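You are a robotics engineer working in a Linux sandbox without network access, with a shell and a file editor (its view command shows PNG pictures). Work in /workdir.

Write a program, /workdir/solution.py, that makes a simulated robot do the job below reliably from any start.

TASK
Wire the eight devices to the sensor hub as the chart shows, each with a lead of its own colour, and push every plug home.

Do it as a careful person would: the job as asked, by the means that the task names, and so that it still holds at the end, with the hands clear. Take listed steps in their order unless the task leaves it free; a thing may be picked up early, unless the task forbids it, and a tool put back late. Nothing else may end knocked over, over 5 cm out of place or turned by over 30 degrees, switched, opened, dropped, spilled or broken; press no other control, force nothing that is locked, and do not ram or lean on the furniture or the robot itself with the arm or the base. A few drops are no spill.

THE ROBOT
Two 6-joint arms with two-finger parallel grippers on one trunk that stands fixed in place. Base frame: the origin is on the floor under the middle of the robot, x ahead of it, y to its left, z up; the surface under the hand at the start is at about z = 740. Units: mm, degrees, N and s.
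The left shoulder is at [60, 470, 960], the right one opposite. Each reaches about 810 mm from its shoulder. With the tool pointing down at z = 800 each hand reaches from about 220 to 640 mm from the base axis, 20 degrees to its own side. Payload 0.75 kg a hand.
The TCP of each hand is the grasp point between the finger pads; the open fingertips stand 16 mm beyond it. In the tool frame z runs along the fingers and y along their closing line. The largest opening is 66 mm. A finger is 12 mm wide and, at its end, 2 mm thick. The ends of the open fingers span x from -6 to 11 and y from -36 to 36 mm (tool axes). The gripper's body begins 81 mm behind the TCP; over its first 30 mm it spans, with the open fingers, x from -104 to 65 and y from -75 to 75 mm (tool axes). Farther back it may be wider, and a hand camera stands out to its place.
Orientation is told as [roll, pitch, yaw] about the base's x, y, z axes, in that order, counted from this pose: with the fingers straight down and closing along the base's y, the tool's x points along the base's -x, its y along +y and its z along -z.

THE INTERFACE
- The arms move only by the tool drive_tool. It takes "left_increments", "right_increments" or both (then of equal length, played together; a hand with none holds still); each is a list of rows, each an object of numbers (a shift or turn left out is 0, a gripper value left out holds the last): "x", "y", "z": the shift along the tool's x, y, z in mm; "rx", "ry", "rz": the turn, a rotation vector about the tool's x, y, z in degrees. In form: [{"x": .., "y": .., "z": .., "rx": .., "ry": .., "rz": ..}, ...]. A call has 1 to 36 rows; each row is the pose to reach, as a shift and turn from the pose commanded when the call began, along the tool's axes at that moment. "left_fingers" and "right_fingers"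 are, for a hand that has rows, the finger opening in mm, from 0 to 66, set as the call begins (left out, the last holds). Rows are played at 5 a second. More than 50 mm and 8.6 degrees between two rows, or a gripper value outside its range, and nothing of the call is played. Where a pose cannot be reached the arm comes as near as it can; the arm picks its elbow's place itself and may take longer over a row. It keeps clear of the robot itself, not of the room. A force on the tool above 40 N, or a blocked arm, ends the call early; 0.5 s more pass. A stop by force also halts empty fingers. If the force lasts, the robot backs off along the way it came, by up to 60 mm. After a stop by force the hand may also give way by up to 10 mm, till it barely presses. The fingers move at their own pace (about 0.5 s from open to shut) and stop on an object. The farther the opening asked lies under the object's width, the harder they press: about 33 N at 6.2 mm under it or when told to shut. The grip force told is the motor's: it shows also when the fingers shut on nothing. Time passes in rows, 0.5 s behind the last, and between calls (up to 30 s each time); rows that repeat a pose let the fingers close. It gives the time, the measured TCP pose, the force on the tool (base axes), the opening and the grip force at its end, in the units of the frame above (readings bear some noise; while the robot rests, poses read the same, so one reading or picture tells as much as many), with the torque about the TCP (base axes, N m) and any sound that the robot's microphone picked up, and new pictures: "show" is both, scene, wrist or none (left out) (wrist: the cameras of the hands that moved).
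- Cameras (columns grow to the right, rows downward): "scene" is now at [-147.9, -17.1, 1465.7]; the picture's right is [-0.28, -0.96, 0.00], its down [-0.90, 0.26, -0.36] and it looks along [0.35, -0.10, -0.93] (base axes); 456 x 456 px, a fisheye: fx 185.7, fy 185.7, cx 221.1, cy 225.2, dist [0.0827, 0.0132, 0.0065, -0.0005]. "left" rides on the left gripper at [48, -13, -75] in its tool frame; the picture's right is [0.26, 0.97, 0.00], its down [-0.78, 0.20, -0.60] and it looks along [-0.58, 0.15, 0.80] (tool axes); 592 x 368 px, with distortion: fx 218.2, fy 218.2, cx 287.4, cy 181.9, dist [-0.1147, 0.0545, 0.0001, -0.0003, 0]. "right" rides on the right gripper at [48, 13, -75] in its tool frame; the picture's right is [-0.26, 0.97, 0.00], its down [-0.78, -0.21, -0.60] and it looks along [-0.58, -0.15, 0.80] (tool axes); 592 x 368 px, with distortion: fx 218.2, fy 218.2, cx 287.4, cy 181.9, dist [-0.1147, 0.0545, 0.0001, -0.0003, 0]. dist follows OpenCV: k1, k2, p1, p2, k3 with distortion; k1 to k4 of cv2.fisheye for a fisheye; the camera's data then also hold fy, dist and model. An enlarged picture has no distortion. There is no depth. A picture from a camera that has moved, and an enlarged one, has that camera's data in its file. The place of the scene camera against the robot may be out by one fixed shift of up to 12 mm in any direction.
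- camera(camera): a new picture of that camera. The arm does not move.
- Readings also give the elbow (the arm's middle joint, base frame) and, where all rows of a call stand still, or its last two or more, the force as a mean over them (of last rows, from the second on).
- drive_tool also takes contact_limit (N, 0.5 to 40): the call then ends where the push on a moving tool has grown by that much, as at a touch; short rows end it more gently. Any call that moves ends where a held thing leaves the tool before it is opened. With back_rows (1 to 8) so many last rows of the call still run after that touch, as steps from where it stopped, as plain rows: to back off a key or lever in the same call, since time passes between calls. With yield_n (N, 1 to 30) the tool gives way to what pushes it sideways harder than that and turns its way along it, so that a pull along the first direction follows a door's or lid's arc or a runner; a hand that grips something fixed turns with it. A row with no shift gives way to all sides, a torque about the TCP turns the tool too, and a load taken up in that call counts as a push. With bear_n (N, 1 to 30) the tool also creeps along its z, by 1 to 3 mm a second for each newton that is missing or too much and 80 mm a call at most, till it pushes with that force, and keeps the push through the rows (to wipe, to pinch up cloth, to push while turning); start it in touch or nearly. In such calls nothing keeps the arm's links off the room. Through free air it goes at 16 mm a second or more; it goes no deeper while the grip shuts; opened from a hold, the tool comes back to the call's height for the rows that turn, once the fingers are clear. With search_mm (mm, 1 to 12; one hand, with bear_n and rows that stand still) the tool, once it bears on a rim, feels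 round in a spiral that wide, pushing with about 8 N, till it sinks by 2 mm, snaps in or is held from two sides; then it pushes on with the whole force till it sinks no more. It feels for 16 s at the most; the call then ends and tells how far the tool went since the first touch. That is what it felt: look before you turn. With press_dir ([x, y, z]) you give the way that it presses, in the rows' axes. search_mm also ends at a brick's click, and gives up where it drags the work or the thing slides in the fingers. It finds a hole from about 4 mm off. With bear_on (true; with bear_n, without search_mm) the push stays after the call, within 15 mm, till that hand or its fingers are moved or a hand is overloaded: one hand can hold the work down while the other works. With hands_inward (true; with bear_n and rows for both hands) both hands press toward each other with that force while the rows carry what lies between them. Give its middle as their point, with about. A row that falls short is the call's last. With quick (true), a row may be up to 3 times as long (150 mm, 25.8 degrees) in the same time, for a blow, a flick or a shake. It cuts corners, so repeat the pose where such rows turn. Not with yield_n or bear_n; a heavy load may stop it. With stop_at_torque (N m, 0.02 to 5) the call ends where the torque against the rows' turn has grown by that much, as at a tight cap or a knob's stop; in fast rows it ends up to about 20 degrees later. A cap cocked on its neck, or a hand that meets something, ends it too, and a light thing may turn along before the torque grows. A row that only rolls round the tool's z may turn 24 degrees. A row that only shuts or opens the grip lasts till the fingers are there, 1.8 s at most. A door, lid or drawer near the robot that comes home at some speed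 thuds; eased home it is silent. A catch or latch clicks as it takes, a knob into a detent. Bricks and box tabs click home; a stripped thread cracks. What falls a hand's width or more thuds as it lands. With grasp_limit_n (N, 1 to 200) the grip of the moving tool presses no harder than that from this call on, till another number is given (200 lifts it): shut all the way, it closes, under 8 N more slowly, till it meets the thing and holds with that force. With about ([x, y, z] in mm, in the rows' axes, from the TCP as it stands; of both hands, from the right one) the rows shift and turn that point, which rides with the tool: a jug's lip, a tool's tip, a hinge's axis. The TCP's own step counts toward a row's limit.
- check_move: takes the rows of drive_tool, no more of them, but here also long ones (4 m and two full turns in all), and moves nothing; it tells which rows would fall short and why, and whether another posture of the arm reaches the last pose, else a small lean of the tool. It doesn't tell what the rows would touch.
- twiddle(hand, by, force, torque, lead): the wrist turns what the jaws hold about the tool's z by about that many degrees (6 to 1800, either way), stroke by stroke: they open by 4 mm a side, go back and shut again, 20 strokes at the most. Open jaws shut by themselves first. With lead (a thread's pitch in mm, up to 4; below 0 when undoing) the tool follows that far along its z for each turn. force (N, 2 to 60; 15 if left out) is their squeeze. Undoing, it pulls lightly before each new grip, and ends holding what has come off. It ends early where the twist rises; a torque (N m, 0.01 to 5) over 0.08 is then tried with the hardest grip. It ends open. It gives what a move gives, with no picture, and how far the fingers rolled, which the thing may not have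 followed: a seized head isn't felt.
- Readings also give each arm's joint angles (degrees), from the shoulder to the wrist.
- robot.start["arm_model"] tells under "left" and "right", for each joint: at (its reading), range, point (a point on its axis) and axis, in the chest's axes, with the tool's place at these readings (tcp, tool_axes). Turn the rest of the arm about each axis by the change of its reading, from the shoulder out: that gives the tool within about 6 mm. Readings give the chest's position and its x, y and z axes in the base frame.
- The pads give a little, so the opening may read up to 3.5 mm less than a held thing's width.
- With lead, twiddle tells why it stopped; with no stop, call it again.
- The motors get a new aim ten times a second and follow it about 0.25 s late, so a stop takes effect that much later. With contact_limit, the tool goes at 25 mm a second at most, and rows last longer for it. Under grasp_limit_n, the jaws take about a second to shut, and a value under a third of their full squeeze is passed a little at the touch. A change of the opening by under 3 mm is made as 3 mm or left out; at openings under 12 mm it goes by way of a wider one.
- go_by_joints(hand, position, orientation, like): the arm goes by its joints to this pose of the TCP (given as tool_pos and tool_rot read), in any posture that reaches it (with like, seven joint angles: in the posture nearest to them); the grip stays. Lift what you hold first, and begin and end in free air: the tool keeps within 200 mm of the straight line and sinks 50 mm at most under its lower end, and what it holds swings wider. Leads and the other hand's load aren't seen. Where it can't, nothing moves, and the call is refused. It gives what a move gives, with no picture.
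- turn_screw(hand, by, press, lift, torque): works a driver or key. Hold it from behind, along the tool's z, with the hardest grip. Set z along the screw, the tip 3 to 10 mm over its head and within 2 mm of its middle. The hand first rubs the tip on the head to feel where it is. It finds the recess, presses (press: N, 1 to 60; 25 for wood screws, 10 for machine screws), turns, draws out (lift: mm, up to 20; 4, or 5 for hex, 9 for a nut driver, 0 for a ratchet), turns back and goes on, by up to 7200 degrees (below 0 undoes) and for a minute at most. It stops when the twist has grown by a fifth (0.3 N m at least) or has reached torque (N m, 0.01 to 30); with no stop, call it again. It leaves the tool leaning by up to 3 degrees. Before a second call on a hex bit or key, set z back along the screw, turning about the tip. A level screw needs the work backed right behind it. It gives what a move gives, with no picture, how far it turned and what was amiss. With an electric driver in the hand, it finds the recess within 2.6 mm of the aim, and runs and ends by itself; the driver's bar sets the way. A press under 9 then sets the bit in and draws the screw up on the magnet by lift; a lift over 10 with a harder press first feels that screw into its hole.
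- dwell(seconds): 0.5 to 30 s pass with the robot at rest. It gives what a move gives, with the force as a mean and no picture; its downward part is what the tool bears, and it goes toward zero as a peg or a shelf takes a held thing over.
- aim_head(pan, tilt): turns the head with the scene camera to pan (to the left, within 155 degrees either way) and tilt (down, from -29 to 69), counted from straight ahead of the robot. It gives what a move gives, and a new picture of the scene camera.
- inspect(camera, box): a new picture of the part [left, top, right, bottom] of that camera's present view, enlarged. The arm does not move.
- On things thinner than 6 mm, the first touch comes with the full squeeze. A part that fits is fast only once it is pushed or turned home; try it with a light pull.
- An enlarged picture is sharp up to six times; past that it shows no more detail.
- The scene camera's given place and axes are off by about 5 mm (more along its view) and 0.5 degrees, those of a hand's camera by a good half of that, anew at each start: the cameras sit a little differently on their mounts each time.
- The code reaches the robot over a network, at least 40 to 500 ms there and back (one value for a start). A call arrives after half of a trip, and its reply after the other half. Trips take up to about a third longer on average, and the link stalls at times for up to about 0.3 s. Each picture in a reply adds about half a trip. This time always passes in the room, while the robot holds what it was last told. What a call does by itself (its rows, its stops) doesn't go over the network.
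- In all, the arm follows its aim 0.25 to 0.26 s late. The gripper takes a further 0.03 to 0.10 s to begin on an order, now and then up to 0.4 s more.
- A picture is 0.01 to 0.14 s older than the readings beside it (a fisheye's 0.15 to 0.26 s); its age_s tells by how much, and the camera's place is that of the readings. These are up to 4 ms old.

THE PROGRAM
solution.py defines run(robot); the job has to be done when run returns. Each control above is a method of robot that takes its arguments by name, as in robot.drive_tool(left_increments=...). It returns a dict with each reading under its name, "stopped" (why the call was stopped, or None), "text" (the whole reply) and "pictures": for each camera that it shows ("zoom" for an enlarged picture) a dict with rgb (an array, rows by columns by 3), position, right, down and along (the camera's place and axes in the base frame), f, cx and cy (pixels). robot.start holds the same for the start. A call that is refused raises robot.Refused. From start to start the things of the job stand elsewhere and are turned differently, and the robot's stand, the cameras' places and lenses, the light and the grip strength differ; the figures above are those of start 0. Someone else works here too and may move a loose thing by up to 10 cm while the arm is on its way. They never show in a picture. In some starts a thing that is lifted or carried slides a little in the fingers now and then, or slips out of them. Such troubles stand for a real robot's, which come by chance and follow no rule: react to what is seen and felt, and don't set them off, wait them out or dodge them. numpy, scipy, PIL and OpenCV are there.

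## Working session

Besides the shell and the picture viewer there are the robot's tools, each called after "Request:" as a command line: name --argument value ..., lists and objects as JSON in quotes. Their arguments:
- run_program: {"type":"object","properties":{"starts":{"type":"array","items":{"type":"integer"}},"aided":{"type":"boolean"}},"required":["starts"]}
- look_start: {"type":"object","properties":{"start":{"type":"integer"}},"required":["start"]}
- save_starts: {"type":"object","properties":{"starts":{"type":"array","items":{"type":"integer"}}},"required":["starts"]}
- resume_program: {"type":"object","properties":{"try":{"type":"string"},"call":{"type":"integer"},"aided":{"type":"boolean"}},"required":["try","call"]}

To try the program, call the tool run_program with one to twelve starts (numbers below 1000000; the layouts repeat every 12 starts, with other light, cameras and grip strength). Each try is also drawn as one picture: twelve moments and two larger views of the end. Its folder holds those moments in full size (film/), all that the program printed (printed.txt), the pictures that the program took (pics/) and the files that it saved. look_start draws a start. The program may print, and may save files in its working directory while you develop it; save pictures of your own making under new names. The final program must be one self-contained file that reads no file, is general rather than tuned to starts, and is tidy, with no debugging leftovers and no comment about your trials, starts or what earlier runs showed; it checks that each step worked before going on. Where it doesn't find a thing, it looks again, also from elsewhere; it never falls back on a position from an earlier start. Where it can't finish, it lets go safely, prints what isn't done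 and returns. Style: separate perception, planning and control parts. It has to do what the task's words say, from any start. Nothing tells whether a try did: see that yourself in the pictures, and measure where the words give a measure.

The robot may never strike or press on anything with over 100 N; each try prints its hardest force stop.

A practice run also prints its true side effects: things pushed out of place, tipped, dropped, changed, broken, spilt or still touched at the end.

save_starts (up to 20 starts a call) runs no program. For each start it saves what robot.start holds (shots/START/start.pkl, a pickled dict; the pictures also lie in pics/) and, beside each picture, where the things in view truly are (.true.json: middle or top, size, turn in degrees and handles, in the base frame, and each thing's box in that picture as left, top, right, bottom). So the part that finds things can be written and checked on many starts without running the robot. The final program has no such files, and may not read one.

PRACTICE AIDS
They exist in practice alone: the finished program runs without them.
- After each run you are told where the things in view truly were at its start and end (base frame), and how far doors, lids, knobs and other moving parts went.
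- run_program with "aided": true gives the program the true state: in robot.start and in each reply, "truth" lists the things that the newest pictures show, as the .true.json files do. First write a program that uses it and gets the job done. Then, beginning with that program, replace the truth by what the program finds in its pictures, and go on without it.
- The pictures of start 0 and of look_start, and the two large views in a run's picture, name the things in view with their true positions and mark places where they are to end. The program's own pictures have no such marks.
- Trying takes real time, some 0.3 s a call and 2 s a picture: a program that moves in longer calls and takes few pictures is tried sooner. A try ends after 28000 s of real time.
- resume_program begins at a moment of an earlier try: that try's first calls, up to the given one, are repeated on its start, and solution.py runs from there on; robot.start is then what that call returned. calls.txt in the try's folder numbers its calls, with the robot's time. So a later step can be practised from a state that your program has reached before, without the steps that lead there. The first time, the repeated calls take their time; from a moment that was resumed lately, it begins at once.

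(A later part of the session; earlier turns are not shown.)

View /tmp/m.png

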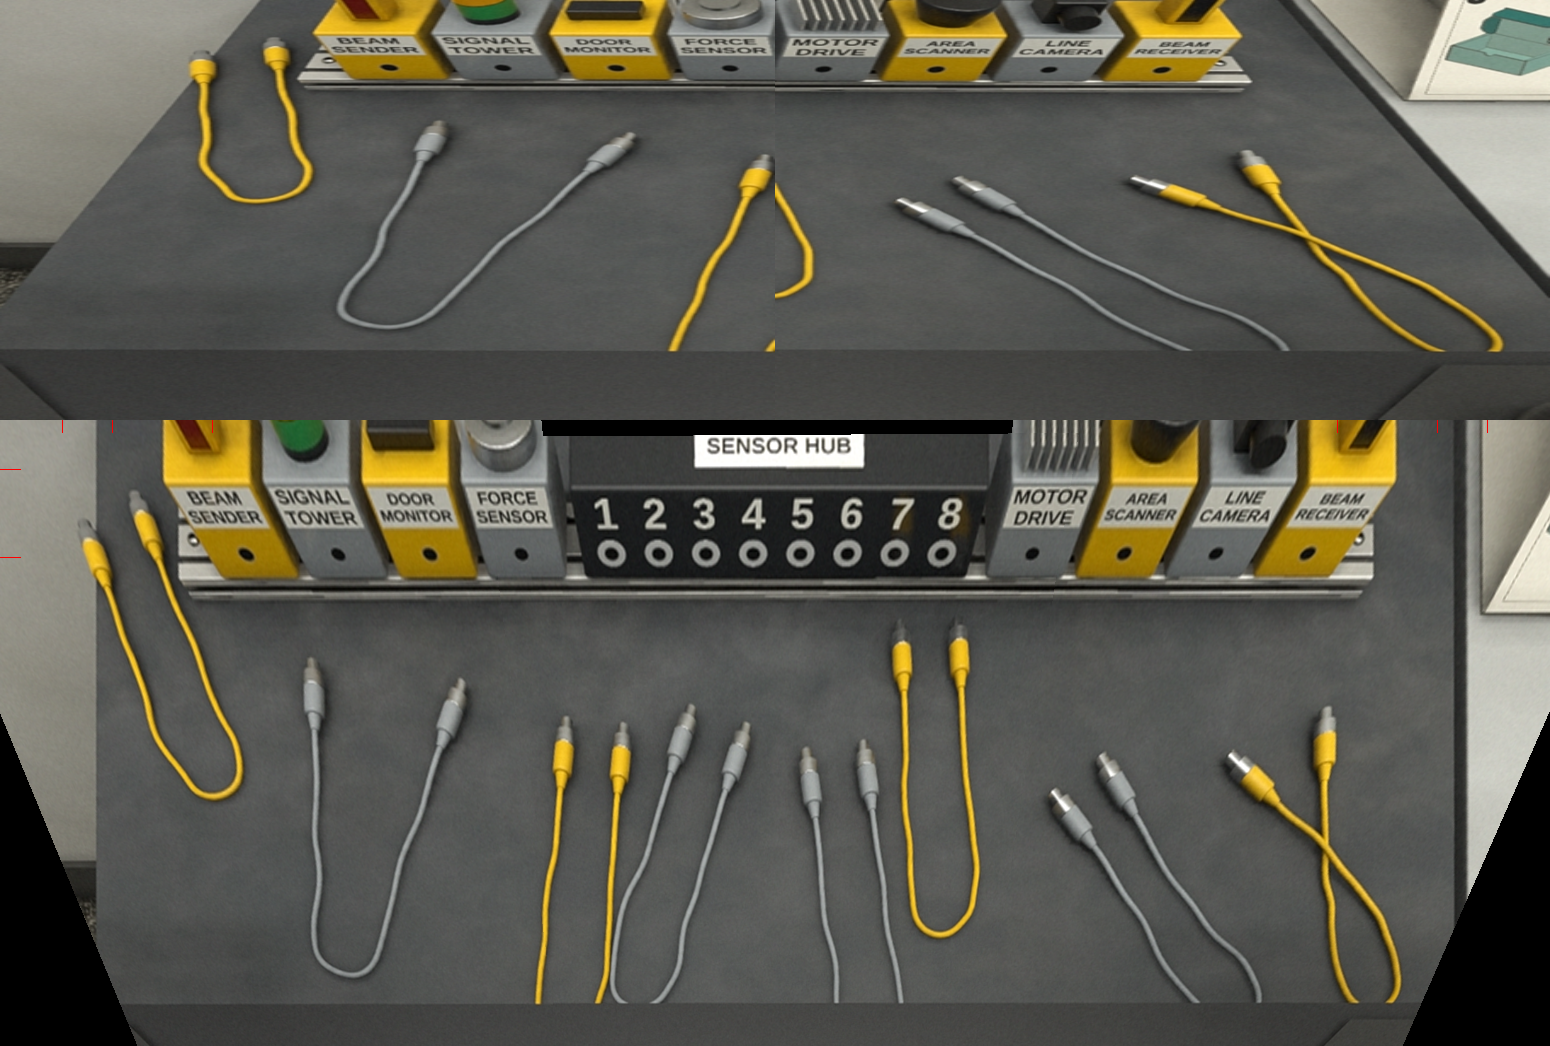

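```bash
cd /workdir; ls; ls src dev | head -100; wc -l src/*
```

```text
__pycache__
dev
pics
runs
shots
solution.py
src
start0
dev:
a1.py
a10.py
a2.py
a3.py
a4.py
a5.py
a6.py
a7.py
a8.py
a9.py
b1.py
b2.py
b3.py
b4.py
b5.py
b6.py
b7.py
b8.py
b9.py
base.py
c1.py
c2.py
c3.py
c4.py
c5.py
c6.py
cam.py
cross.pkl
ctl.py
d1.py
d2.py
d3.py
d4.py
d5.py
d6.py
d7.py
d8.py
d9.py
draw.py
e1.py
e2.py
e3.py
e4.py
e5.py
e6.py
e7.py
exp1.py
exp2.py
exp3.py
f1.py
f2.py
f3.py
g1.py
g2.py
h1.py
h2.py
h3.py
hoist.py
k1.py
k2.py
k3.py
k4.py
kin.py
lg.py
mk.sh
mkres.py
mock.py
mock2.py
mont.py
n1.py
rec.py
res.py
rp.py
rp1.py
rp2.py
rp3.py
s1.py
s2.py
s3.py
show.py
solution_v7dev.py
src_v1
src_v2
src_v3
src_v4
src_v5
src_v6
src_v7
src_v7b
src_v8a
src_v8b
st.sh
stage.py
state.py
t1.py
t2.py
t3.py
t4.py
t5.py
    52 src/00_head.py
   183 src/10_geometry.py
   103 src/15_arm.py
   187 src/20_rack.py
   496 src/25_leads.py
   165 src/28_close.py
   438 src/30_plan.py
   468 src/40_control.py
   159 src/50_job.py
  2251 total
```

```bash
cd /workdir; cat src/50_job.py
```

```text
# ======================================================================================
# The job
# ======================================================================================

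class Job:
    MOST_STEPS = 130

    def __init__(self, robot):
        self.head = Head(robot)
        self.arms = [Arm(robot, side) for side in ('left', 'right')]
        self.hands = {arm: Hand(arm) for arm in self.arms}
        self.links, self.leads, self.phantoms, self.table = [], [], [], None
        self.planner = Planner(self.arms, self.leads)

    def prepare(self):
        """Finds the rack, reads the chart and calibrates the hands; if that fails, from another aim of the head."""
        for aim in Head.AIMS:
            for arm in self.arms:
                arm.park()
            try:
                face, self.links = self.head.find_rack(*aim)
                for hand in self.hands.values():
                    hand.calibrate(face, self.head.base())
                return
            except Trouble as trouble:
                print(f'Looking again: {trouble}.')
        raise Trouble('the rack or the chart cannot be made out')

    def find_leads(self):
        for places in ((), (), (300, 0, -300), (150, -150, 380, -380)):
            self.table = self.head.table()
            for y in places:
                self.look_closer(y)
            self.leads[:] = [lead for colour in self.table.plugs for lead in
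                             LeadFinder(self.table, colour).discover(sum(link.colour == colour for link in self.links))]
            if len(self.leads) == len(self.links):
                return assign_links(self.leads, self.links)
        self.leads.clear()
        raise Trouble('the leads cannot be told apart')

    def look_closer(self, y):
        """Adds to the map the plugs that a hand's camera sees about this place."""
        with contextlib.suppress(Trouble):
            for colour, plugs in self.hands[self.arms[0 if y > 0 else 1]].overview(y).plugs.items():
                self.table.plugs[colour] += plugs

    def track_leads(self):
        for colour in self.table.plugs:
            leads = [lead for lead in self.leads if lead.colour == colour and lead.loose()]
            if leads:
                LeadFinder(self.table, colour, self.phantoms).update(leads)

    def take_stock(self):
        """Checks on the map that the seated plugs are still in their sockets, and finds the loose ones anew."""
        for lead in self.leads:
            for plug in lead.seated():
                if plug.socket in self.table.empty_sockets:
                    self.unseat(lead, plug)
        self.track_leads()

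    @staticmethod
    def unseat(lead, plug):
        print(f'A plug of {lead.link} has come out.')
        plug.socket, plug.centre, lead.roam = None, plug.centre - 60 * X, 150.0

    def next_step(self):
        """The next step. A plug that cannot be made out is looked for from nearer, then pulled out by its cable, then put off."""
        while not (step := self.planner.mending(self.table)) and self.planner.queue():
            lead = self.planner.queue()[0]
            last_seen = np.clip(lead.loose()[0].centre[1], -380, 380)
            for y in (None, last_seen, (lead.link.device + lead.link.port) / 2):
                if y is not None:
                    self.look_closer(y)
                    self.track_leads()
                if step := self.planner.next_step(self.table):
                    return step
            lead.roam = 150.0
            if lead.seated():
                if lead.cable is None:
                    follow_cable(self.table, lead, self.leads)
                if step := self.planner.hauling(self.table, lead):
                    return step
            lead.failures += Planner.PATIENCE
            self.table = self.head.table()
            self.take_stock()
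        return step

    def carry_out(self, step, hand):
        if step.plug.socket is None:
            hand.approach(step.plug, step.grip, self.table, step.lead.colour)
            hand.take(step.plug)
        else:
            hand.take_seated(step.socket, step.grip)
        if step.action == 'push':
            hand.push()
        elif step.action == 'reseat':
            hand.draw_out()
            hand.seat(step.socket)
        elif step.action == 'seat':
            hand.lift(step.plug)
            hand.seat(step.socket)
        elif step.action in ('lay', 'untangle'):
            hand.lift(step.plug)
            hand.lay(step.place)
            step.plug.centre, step.plug.axis = step.place.centre, step.place.axis
        else:
            hand.drag(step.place, 12 if step.action == 'drag' else 60)

    def perform(self, step):
        """Carries out a step, then looks at what came of it."""
        lead, plug, hand = step.lead, step.plug, self.hands[step.grip.arm]
        self.planner.note(step)
        hand.arm.snapped, lead.roam = False, 150.0 if step.action == 'haul' else 50.0
        try:
            self.carry_out(step, hand)
            self.planner.start_afresh()
        except Propped:
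            lead.failures += 0.5
            return hand.arm.park()
        except Trouble as trouble:
            print(f'Trying again: {trouble}.')
            lead.failures += 1
            self.planner.setbacks.append((plug.frame @ step.grip.spot)[:3, 3])
            if isinstance(trouble, NoPlug):
                self.phantoms.append(plug.centre)
                if plug.socket is not None:
                    self.unseat(lead, plug)
            hand.abandon(plug if step.action in ('seat', 'lay', 'untangle') else None)
        hand.arm.park()
        self.table = self.head.table()
        if step.action == 'seat' and (hand.arm.snapped or self.table.holds_plug(step.socket)):
            lead.plugs[lead.plugs.index(plug)] = Plug.seated(step.socket)
        self.take_stock()

    def work(self):
        self.prepare()
        self.find_leads()
        for _ in range(self.MOST_STEPS):
            step = self.next_step()
            if step is None:
                return
            self.perform(step)

    def report(self):
        unfinished = [lead for lead, _, _ in self.planner.standing_out(self.table, Planner.COME_LOOSE)] if self.leads else []
        done = [lead.link for lead in self.leads if not lead.loose() and lead not in unfinished]
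        for link in self.links:
            if link not in done:
                print(f'Not done: {link}.')
        print(f'{len(done)} of {len(DEVICE_Y)} devices are wired.')


def run(robot):
    job = Job(robot)
    try:
        job.work()
    except Trouble as trouble:
        print(f'Giving up: {trouble}.')
    job.report()
```

```bash
cd /workdir; cat src/00_head.py; cat src/40_control.py
```

```text
"""Wires the eight devices to the sensor hub as the chart shows.

Lengths are in mm, angles in degrees, poses are 4x4 matrices. Unless said otherwise,
places are in the rack frame, which the head camera finds anew in every run: its origin
lies on the table under the middle of the rack's face, x points into the rack, z up.
"""
import contextlib
import copy
import itertools
import math
from collections import Counter
from dataclasses import dataclass, replace

import cv2
import numpy as np
from scipy import ndimage
from scipy.optimize import least_squares, linear_sum_assignment
from scipy.spatial import cKDTree
from scipy.spatial.transform import Rotation

# Dimensions of the equipment.
TABLE_Z = 740.0
SOCKET_Z = 42.0
DEVICE_Y = (405.0, 335.0, 265.0, 195.0, -195.0, -265.0, -335.0, -405.0)
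PORT_Y = tuple(126.0 - 36.0 * k for k in range(8))
HOLE_RADIUS = 5.05
RING_RADIUS = 10.5

# A plug's outline as (place along its axis from the middle, radius); the tip is last.
PLUG_OUTLINE = np.array([(-27.5, 3.0), (-16.6, 5.1), (-16.5, 6.0), (-15.0, 7.45), (6.3, 7.45),
                         (6.5, 7.2), (17.5, 7.2), (17.6, 4.3), (27.5, 4.3)])
PLUG_HALF = 27.5
PLUG_RADIUS = 7.45
SEAT_DEPTH = 10.0
CABLE_RADIUS = 2.2
CABLE_LENGTH = 408.0

X, Y, Z = np.eye(3)


class Trouble(Exception):
    """A step did not work out."""


class NoPlug(Trouble):
    """A plug is not where it was expected."""


class Propped(Trouble):
    """A plug that was thought to lie flat turns out to stand on its tip."""


# ======================================================================================
# Control: the arms and the head
# ======================================================================================

def between(start, goal, pace, turn_pace=7.0):
    """Poses on the straight way from start to goal, ending with the goal."""
    change = difference(goal, start)
    count = max(1, math.ceil(np.linalg.norm(change[:3]) / pace), math.ceil(np.linalg.norm(change[3:]) / turn_pace))
    return [pose(start[:3, 3] + change[:3] * k / count, turn(change[3:] * k / count) @ start[:3, :3])
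            for k in range(1, count + 1)]


class Joints:
    """Commands that make up for the sag, the friction and the softness of an arm's joints."""
    SAG = np.array([0, 0.7, 0.25, 0, 0, 0])
    FRICTION = np.array([0.23, 0.15, 0.07, 0, 0, 0])
    LOADED_FRICTION = np.array([0, 0.55, 0.55, 0, 0, 0])
    STIFFNESS = np.array([1.2, 4.6, 4.5, 1.0, 2.3, 0.6])

    def __init__(self, kinematics):
        self.kinematics = kinematics
        self.trim, self.sense, self.last = np.zeros(6), np.zeros(6), None

    def slacken(self, joints):
        """Takes it that the arm rests here, with no joint pulling either way."""
        self.sense, self.last = np.zeros(6), joints + self.trim

    def follow(self, joints):
        """Notes which way each joint turns to get here."""
        motion = joints + self.trim - self.last
        turning = np.abs(motion) > 0.02
        self.sense = np.where(turning, np.sign(motion), self.sense)
        self.last = self.last + motion * turning

    def strive(self, joints, way):
        """Takes it that each joint pulls as it does when the tool moves this way."""
        self.sense = np.sign(np.linalg.solve(self.kinematics.jacobian(joints), np.r_[way, 0, 0, 0]))

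    def command(self, joints, force=np.zeros(3), point=np.zeros(3)):
        """The pose to command for these joint angles and for a force on a point, in the base frame."""
        loads = self.kinematics.loads(joints)
        _, points, axes = self.kinematics.chain(joints)
        torques = (np.cross(point - points, force) * axes).sum(1) / 1000
        friction = self.FRICTION + self.LOADED_FRICTION * np.abs(loads)
        return self.kinematics.forward(joints + self.trim - self.SAG * loads + self.sense * friction + torques / self.STIFFNESS)

    def learn(self, joints, miss):
        """Trims the first three joints by most of what the tool missed its goal by."""
        error = np.linalg.solve(self.kinematics.jacobian(joints)[:3, :3], miss)
        self.trim[:3] = np.clip(self.trim[:3] + 0.7 * np.clip(error, -0.8, 0.8), -1.5, 1.5)


class Arm:
    """One arm with its gripper and camera, moved by true poses in the rack frame."""
    LONGEST_LEAD, FULL_SQUEEZE = 84.0, 200.0

    def __init__(self, robot, side):
        start = robot.start
        self.robot, self.side, self.sign = robot, side, 1 if side == 'left' else -1
        self.kinematics = Kinematics(start['arm_model'][side], pose(start['chest position'], np.transpose(start['chest axes'])))
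        self._read(start)
        self.motors = Joints(self.kinematics)
        self.motors.slacken(self.joints)
        self.aim, self.aim_known, self.snapped = self.reading, False, False
        self.wide_view = View(start['pictures'][side])
        self.calibration = Calibration(self.kinematics, np.eye(4), inverse(self.reading) @ self.wide_view.pose)
        self.rest = pose((200, 470 * self.sign, 1000), FINGERS_DOWN)

    def _read(self, reply):
        rotation = Rotation.from_euler('xyz', reply[f'{self.side}_tool_rot'], degrees=True).as_matrix()
        self.reading = pose(reply[f'{self.side}_tool_pos'], rotation @ FINGERS_DOWN)
        told = np.array(reply[f'{self.side}_joint angles'], float)[self.kinematics.used]
        exact = self.kinematics.solve(self.reading, told)
        self.joints = told if exact is None or np.abs(exact - told).max() > 3 else exact
        self.width = reply[f'{self.side}_gripper_width']
        self.force = np.array(reply[f'{self.side}_ft_force'])

    @property
    def tool(self):
        return self.calibration.tool(self.joints)

    def _call(self, control, **arguments):
        try:
            reply = control(**arguments)
        except self.robot.Refused as refusal:
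            raise Trouble(f'the {self.side} arm refused a move ({refusal})') from refusal
        self._read(reply)
        return reply

    def _drive(self, aims, fingers=None, squeeze=FULL_SQUEEZE):
        options = {} if fingers is None else {f'{self.side}_fingers': float(fingers), 'grasp_limit_n': squeeze}
        for first in range(0, len(aims), 36):
            part = aims[first:first + 36]
            rows = [dict(zip(('x', 'y', 'z', 'rx', 'ry', 'rz'), difference(inverse(self.aim) @ aim, np.eye(4)).tolist()))
                    for aim in part]
            reply = self._call(self.robot.drive_tool, **{f'{self.side}_increments': rows}, **options)
            self.snapped |= 'snap' in reply['text']
            self.aim, options = part[-1], {}
            if reply['stopped']:
                self.aim, self.aim_known = self.reading, False
                self.motors.slacken(self.joints)
                raise Trouble(f'the {self.side} arm was stopped ({reply["stopped"]})')

    def _joints_at(self, tool, near):
        joints = self.calibration.joints(tool, near)
        if joints is None or (joints < self.kinematics.limits[:, 0]).any() or (joints > self.kinematics.limits[:, 1]).any():
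            raise Trouble(f'the {self.side} arm cannot reach a pose')
        self.motors.follow(joints)
        return joints

    def move(self, *goals, pace=40.0, fingers=None, hold=1, learn=False):
        """Goes through the goals in straight lines; gives the shift by which it missed the last.

        A move that is to learn from that miss has to end gently and in free air.
        """
        joints, tool, aims = self.joints, self.tool, [self.aim]
        for goal in goals:
            for waypoint in between(tool, goal, 30.0, 10.0):
                joints = self._joints_at(waypoint, joints)
            aims += between(aims[-1], self.motors.command(joints), pace)
            tool = goal
        self._drive(aims[1:] + aims[-1:] * hold, fingers)
        miss = tool[:3, 3] - self.tool[:3, 3]
        if learn:
            self.motors.learn(joints, miss @ self.calibration.base[:3, :3])
        return miss

    def press(self, steps, point):
        """Plays (pose, force) steps: a point of the tool frame pushes into the rack with that force.

        The shoulder's upright joint is soft, and a command too far ahead of the tool counts as
        a blocked arm. Where that threatens, a side force takes some of the load off this joint.
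        """
        to_base, aims = inverse(self.calibration.base), [self.aim]
        for tool, force in steps:
            joints = self._joints_at(tool, self.joints)
            self.motors.strive(joints, to_base[:3, 0])
            for side in np.arange(0, 14, 0.5):
                aim = self.motors.command(joints, to_base[:3, :3] @ (force, -self.sign * side, 0), apply(to_base @ tool, point))
                if np.linalg.norm(aim[:3, 3] - self.kinematics.forward(joints)[:3, 3]) < self.LONGEST_LEAD:
                    break
            aims += between(aims[-1], aim, 40.0)
        self._drive(aims[1:] + aims[-1:])

    def relax(self):
        """Stays where it is without pushing any way."""
        self.motors.slacken(self.joints)
        aims = between(self.aim, self.motors.command(self.joints), 20.0, 3.0)
        self._drive(aims + aims[-1:])

    def set_fingers(self, width, squeeze=FULL_SQUEEZE):
        self._drive([self.aim] * 3, width, squeeze)

    def park(self):
        """Goes to rest beside the table, out of the head camera's way."""
        with contextlib.suppress(Trouble):
            self._drive(between(self.aim, self.rest, 45.0, 8.0))
        if not self.aim_known or np.linalg.norm(self.reading[:3, 3] - self.rest[:3, 3]) > 40:
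            self._call(self.robot.go_by_joints, hand=self.side, position=self.rest[:3, 3].tolist(), orientation=[0, 0, 0],
                       like=np.insert(self.kinematics.solve(self.rest, self.kinematics.home), 2, 0.0).tolist())
        self.aim, self.aim_known = self.rest, True
        self.motors.slacken(self.joints)

    def picture(self):
        """The whole picture of the hand's camera, as the readings place it."""
        return View(self.robot.camera(camera=self.side)['pictures'][self.side])

    def look(self, points, margin):
        """An enlarged view of these points of the rack frame."""
        wide = copy.copy(self.wide_view)
        wide.pose = self.tool @ self.calibration.mount
        return self.calibration.place(enlarge(self.robot, self.side, wide, points, margin), self.joints)


def enlarge(robot, camera, wide, points, margin):
    """An enlarged picture of what a camera's wide view shows of the points."""
    pixels, size = wide.project(points).reshape(-1, 2), np.array(wide.rgb.shape[1::-1])
    low, high = np.clip(pixels.min(0) - margin, 0, size - 20), np.clip(pixels.max(0) + margin, 20, size)
    return View(robot.inspect(camera=camera, box=[int(v) for v in (*low, *high)])['pictures']['zoom'])


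class Head:
    """The head camera, which keeps its aim once it has found the rack."""
    AIMS = ((0, 50), (0, 42), (15, 50), (-15, 50), (0, 58))

    def __init__(self, robot):
        self.robot, self.wide, self.frame = robot, None, None

    def look(self, points, margin=4):
        return enlarge(self.robot, 'scene', self.wide.moved(self.frame), points, margin).moved(self.frame)

    def find_rack(self, pan, tilt):
        """Aims the head and fixes the rack frame; gives the Face and the links of the chart."""
        self.wide = View(self.robot.aim_head(pan=pan, tilt=tilt)['pictures']['scene'])
        rough = find_hub(enlarge(self.robot, 'scene', self.wide, [(450, 350, 740), (680, -350, 840), (680, 350, 840)], 4))
        if rough is None:
            raise Trouble('the hub is not in view')
        self.frame = inverse(rough)
        views = [self.look([(0, y + dy, z) for dy in (-165, 165) for z in (20, 110)]) for y in (290, -290, 0)]
        views = [view.moved(rough) for view in views]
        self.frame = fit_head(views, rough)
        if self.frame is None:
            raise Trouble('the sockets are not in view')
        views = [view.moved(self.frame) for view in views]
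        chart = [self.look([(CHART_X, y + dy, z) for dy in (-160, 160) for z in (160, 310)]) for y in (150, -150)]
        return Face(views), read_chart(chart + views)

    def base(self):
        """The robot's base frame in the rack frame, roughly."""
        rack = inverse(self.frame)
        return inverse(pose((*rack[:2, 3], TABLE_Z), turn(turn_vector(rack[:3, :3]) * Z)))

    def table(self):
        """A new map of the table, with the row of sockets."""
        return TableMap([self.look([(x, y + dy, z) for x, z in ((-325, 0), (0, 56)) for dy in (-175, 175)], 1)
                         for y in (345, -345, 0)])


# ======================================================================================
# Control: handling the plugs
# ======================================================================================

class Hand:
    """What one arm does with plugs. It moves a lead gently, since a jerk sends the other plug rolling."""
    CARRY_Z, RELEASE_Z = 78.0, 18.0
    LIGHT_SQUEEZE, GENTLE_PACE = 5.0, 12.0
    SIGHTING_POSES = ((-110, 380, 120, 0, 22, 0), (-75, 240, 100, -25, 25, 0), (-55, 170, 90, 0, 25, 0),
                      (-130, 60, 90, -15, 28, 0), (-65, 10, 100, 0, 25, 33), (-100, 150, 160, 0, 25, 20),
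                      (-115, 230, 90, 20, 22, 0), (-60, 340, 95, 0, 22, 0))
    ENTRY = ((0, 0), (2.5, 0), (2.5, 0), (2.5, 0), (3, 3), (4, 6), (5, 9))
    PUSHES = ((14, 0), (17.5, 0), (20, 0), (22.5, 0), (25, 0), (23, 2), (23, 4), (26, 1), (27, 0))
    FIRM_PUSHES = (6, 12, 17, 21)

    def __init__(self, arm):
        self.arm, self.held, self.grip, self.sideways = arm, None, None, []

    def calibrate(self, face, base):
        """Looks at the rack from several poses to learn where the hand truly is."""
        arm, sign = self.arm, self.arm.sign
        arm.calibration = calibration = Calibration(arm.kinematics, base, arm.calibration.given_mount)
        for x, y, z, heading, lean, roll in self.SIGHTING_POSES:
            tool = pose((x, sign * y, z), tool_rotation(sign * heading, lean, -sign * roll))
            while calibration.posture(tool)[0] > 565:
                tool = shifted(tool, 10 * sign * Y)
            arm.move(tool, hold=2)
            view = arm.picture()
            matches = face.match(calibration.place(view, arm.joints))
            if matches:
                calibration.sights.append((view, arm.joints, *matches))
                calibration.fit()
        arm.park()
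        if len(calibration.sights) < 4:
            raise Trouble(f'the {arm.side} hand does not see the rack')

    def overview(self, y):
        """A map of a part of the table from the hand's camera."""
        views = []
        for x, z, lean, near, far in ((-272, 215, 0, -325, -175), (-186, 230, 15, -185, 0)):
            self.arm.move(pose((x, y, z), tool_rotation(0, lean)), hold=2)
            views.append(self.arm.look([(x, y + dy, 0) for x in (near, far) for dy in (-150, 150)], 0))
        self.arm.park()
        return TableMap(views)

    def holds(self):
        """Whether the fingers are shut on the plug, or on its cable if that is what they took."""
        return self.held is not None and (11.5 if self.grip.overhang < 1 else 1.0) < self.arm.width < 16.5

    def _look_at(self, plug, margin, *others):
        ends = plug.at(np.array([-31.0, 30.0]))
        return self.arm.look([*(ends + 8 * Y), *(ends - 8 * Y), *others], margin)

    def approach(self, plug, grip, table, colour):
        """Goes above a plug on the table and measures it from there. One that is fetched by its cable may be hidden."""
        tool, self.grip = grip.on(plug), grip
        self.arm.move(backed(tool, 110), backed(tool, 70), backed(tool, 58), fingers=OPENING, hold=2, learn=True)
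        seen = grip.overhang < 60 and locate(self._look_at(plug, 20), table, plug, colour)
        if seen:
            was_propped = plug.propped
            plug.centre, plug.axis = seen.centre, seen.axis if grip.overhang < PLUG_HALF else plug.axis
            if plug.propped and not was_propped:
                raise Propped('a plug rests on its tip')
        elif grip.overhang < 1:
            raise NoPlug('a plug is not where it was seen')

    def take(self, plug):
        """Takes hold of the plug that was approached.

        A cable is held so lightly that a wired one, if caught with it, slips before its plug comes out.
        """
        arm, tool = self.arm, self.grip.on(plug)
        arm.move(backed(tool, 30), backed(tool, 20), learn=True)
        self._touch_down(tool, (12, 8, 4, 0) if plug.propped else (12, 8, 4, 0, -2, -4))
        held = plug.moved(inverse(arm.tool))
        self._shut(Plug(held.centre * (1, 0, 1), unit(held.axis * (1, 0, 1))))
        if arm.width < 11.5:
            arm.set_fingers(0, self.LIGHT_SQUEEZE)

    def lift(self, plug):
        """Lifts the plug that was taken, after drawing it out from under whatever covers it."""
        tool = self.grip.on(plug)
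        if self.grip.draw:
            plug.centre = plug.centre + self.grip.pull(plug)
            self.arm.move(shifted(tool, 6 * Z), shifted(self.grip.on(plug), 6 * Z), pace=8)
            tool = self.grip.on(plug)
        self.arm.move(backed(tool, 15), self._above(tool), pace=self.GENTLE_PACE)

    def drag(self, place, height):
        """Drags the cable that was taken at this height over the table and lets go."""
        start, goal = shifted(self.arm.tool, height * Z), shifted(self.grip.on(place), height * Z)
        self.arm.move(start, shifted(goal, (start[0, 3] - goal[0, 3]) * X), goal, pace=self.GENTLE_PACE)
        self.let_go()

    def take_seated(self, socket, grip):
        """Takes hold of a plug that sits in a socket, but not all the way."""
        self.grip = grip
        tool = holding(grip.held(), socket_point(socket) + 0.7 * SEAT_DEPTH * X, grip.socket_roll)
        self.arm.move(backed(tool, 110), backed(tool, 45), backed(tool, 30), fingers=OPENING, hold=2, learn=True)
        self.arm.move(backed(tool, 20), backed(tool, 12), pace=10, learn=True)
        self.arm.move(tool, pace=10)
        self._shut(grip.held())

    def push(self):
        """Pushes the plug that was taken in its socket home and lets go."""
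        for force in self.FIRM_PUSHES:
            self._push(force)
        self.let_go()

    def draw_out(self):
        """Pulls the plug that was taken in its socket straight out."""
        self.arm.move(shifted(self.arm.tool, -30 * X), pace=10)

    def _touch_down(self, tool, heights):
        """Lowers the open fingers in short steps till they touch, which must not be well above this pose."""
        arm, idle = self.arm, self.arm.force[2]
        for height in heights:
            arm.move(backed(tool, height))
            if arm.force[2] > idle + 3.5:
                break
        if arm.tool[2, 3] > tool[2, 3] + 4.5:
            raise Trouble('the fingers landed on something')
        if arm.force[2] > idle + 8:
            arm.move(shifted(arm.tool, 0.3 * Z))

    def _shut(self, held):
        self.held = held
        self.arm.set_fingers(0)
        if not self.holds():
            raise (Trouble if self.grip.overhang > 1 or self.arm.width > 1 else NoPlug)('the fingers missed a plug')

    def _above(self, tool):
        """The pose at carrying height that lies back along the fingers from a pose at the table."""
        return backed(tool, (self.CARRY_Z + self.grip.overhang / 2 - PLUG_RADIUS) / -tool[2, 2])

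    def _tip(self):
        return apply(self.arm.tool, self.held.at(PLUG_HALF))

    def _carry(self, *goals):
        """Draws the lifted plug clear of the rack and takes it through the goals; gives the miss at the last."""
        clear = shifted(self.arm.tool, min(-55 - self._tip()[0], 0) * X)
        miss = self.arm.move(clear, *goals, pace=self.GENTLE_PACE, hold=2, learn=True)
        if not self.holds():
            raise Trouble('a plug slipped out of the fingers')
        return np.linalg.norm(miss)

    def _sight(self, socket):
        """Measures the held plug anew; gives the hole's offset as the hand sees it.

        A plug can slide and tip between the fingers, but sideways it sits where the others did.
        """
        tool, leeway = self.arm.tool, 0.5 if len(self.sideways) > 1 else 1.0
        self.held.centre[1], self.held.axis[1] = np.median(self.sideways or [(0, 0)], 0)
        guess = self.held.moved(tool)
        view = self._look_at(guess, 5, socket_point(socket) + 10 * Z)
        near, far = (fit_plug(view, guess, np.cross(guess.axis, tool[:3, 1]), spread)
                     for spread in ((2, leeway, 1.2, 1, 2), (6, leeway, 3, 1, 7)))
        seen = far if far.score > near.score + 0.03 else near
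        if seen.score > 0.45:
            self.held = seen.moved(inverse(tool))
        if seen.score > 0.62:
            self.sideways.append((self.held.centre[1], self.held.axis[1]))
        hole = find_hole(view, socket, self.held.moved(tool))
        return np.zeros(2) if hole is None else hole

    def _holds_well(self, seated):
        """Whether the plug sits so in the fingers that the hand can get to the pose that seats it."""
        meant = self.grip.held()
        return (self.holds() and abs((self.held.centre - meant.centre) @ meant.axis) < 7 and lean_for(self.held) < self.grip.lean + 10
                and np.isfinite(strain(self.arm, seated, 590)) and not hits_rack(seated, -3))

    def seat(self, socket):
        """Brings the held plug to the socket, finds the hole, pushes the plug home and lets go."""
        arm, search = self.arm, HoleSearch()

        def at(depth, offset=(0, 0)):
            return holding(self.held, socket_point(socket) + (depth, *offset), self.grip.socket_roll)

        if self._carry(at(-55, (0, self.CARRY_Z - SOCKET_Z)), at(-34, (0, 4)), at(-24), at(-16)) > 8:
            raise Trouble('a cable holds the hand back')
        for _ in range(5):
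            hole = self._sight(socket)
            aim = hole + search.best()
            if not self._holds_well(at(SEAT_DEPTH)):
                raise Trouble('a plug has shifted in the fingers')
            for depth in (-9, -5, -2.5):
                if np.abs(arm.move(at(depth, aim), learn=True)[1:]).max() < 0.5 and depth > -9:
                    break
            arm.press([(at(depth, aim), force) for depth, force in self.ENTRY], self.held.at(PLUG_HALF))
            entry = self._tip() - socket_point(socket)
            entered = self._push_home()
            arm.relax()
            if arm.snapped:
                return self.let_go()
            if not entered:
                search.missed(entry[1:] - hole)
            arm.move(at(-22, aim), at(-15, aim), learn=True)
        raise Trouble('a plug does not go into its socket')

    def _push_home(self):
        """Pushes ever harder, at last with some rocking, till the plug is heard to snap in.

        Tells whether it had entered the hole at all.
        """
        arm, force = self.arm, self.ENTRY[-1][1]
        for wanted, rocking in self.PUSHES:
            depth = self._tip()[0]
            if arm.snapped or depth > SEAT_DEPTH + 6:
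                break
            if depth < np.interp(wanted, (14, 20), (3.0, 5.7)):
                return False
            force = min(wanted, force + 35 - np.linalg.norm(arm.force))
            self._push(force, rocking)
        return True

    def _push(self, force, rocking=0.0):
        tool = holding(self.held, self._tip() + X, self.grip.socket_roll, rocking)
        self.arm.press([(tool, force)] * 2, self.held.at(PLUG_HALF))

    def let_go(self):
        """Opens the fingers a little and draws them away. A stop by force halts the fingers, too."""
        arm, self.held = self.arm, None
        for _ in range(5):
            with contextlib.suppress(Trouble):
                arm.relax()
            with contextlib.suppress(Trouble):
                arm.set_fingers(OPENING)
            if arm.width > OPENING - 3:
                break
        arm.move(backed(arm.tool, 20), backed(arm.tool, 70), pace=20)

    def lay(self, place):
        """Brings the held plug down and lets go, with the fingers still above whatever lies there.

        A plug that dangles is trailed backwards as it comes down.
        """
        tool, trail = self.grip.on(place), 0.3 * self.grip.overhang * place.axis
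        self._carry(shifted(self._above(tool), trail), shifted(tool, 35 * Z + trail / 2), shifted(tool, self.RELEASE_Z * Z))
        self.let_go()

    def abandon(self, place):
        """Ends a step that went wrong: a plug that is still in the fingers goes back to this place, if one is given."""
        with contextlib.suppress(Trouble):
            if place and self.holds() and not self.arm.snapped:
                self.arm.relax()
                return self.lay(place)
        with contextlib.suppress(Trouble):
            self.let_go()
```

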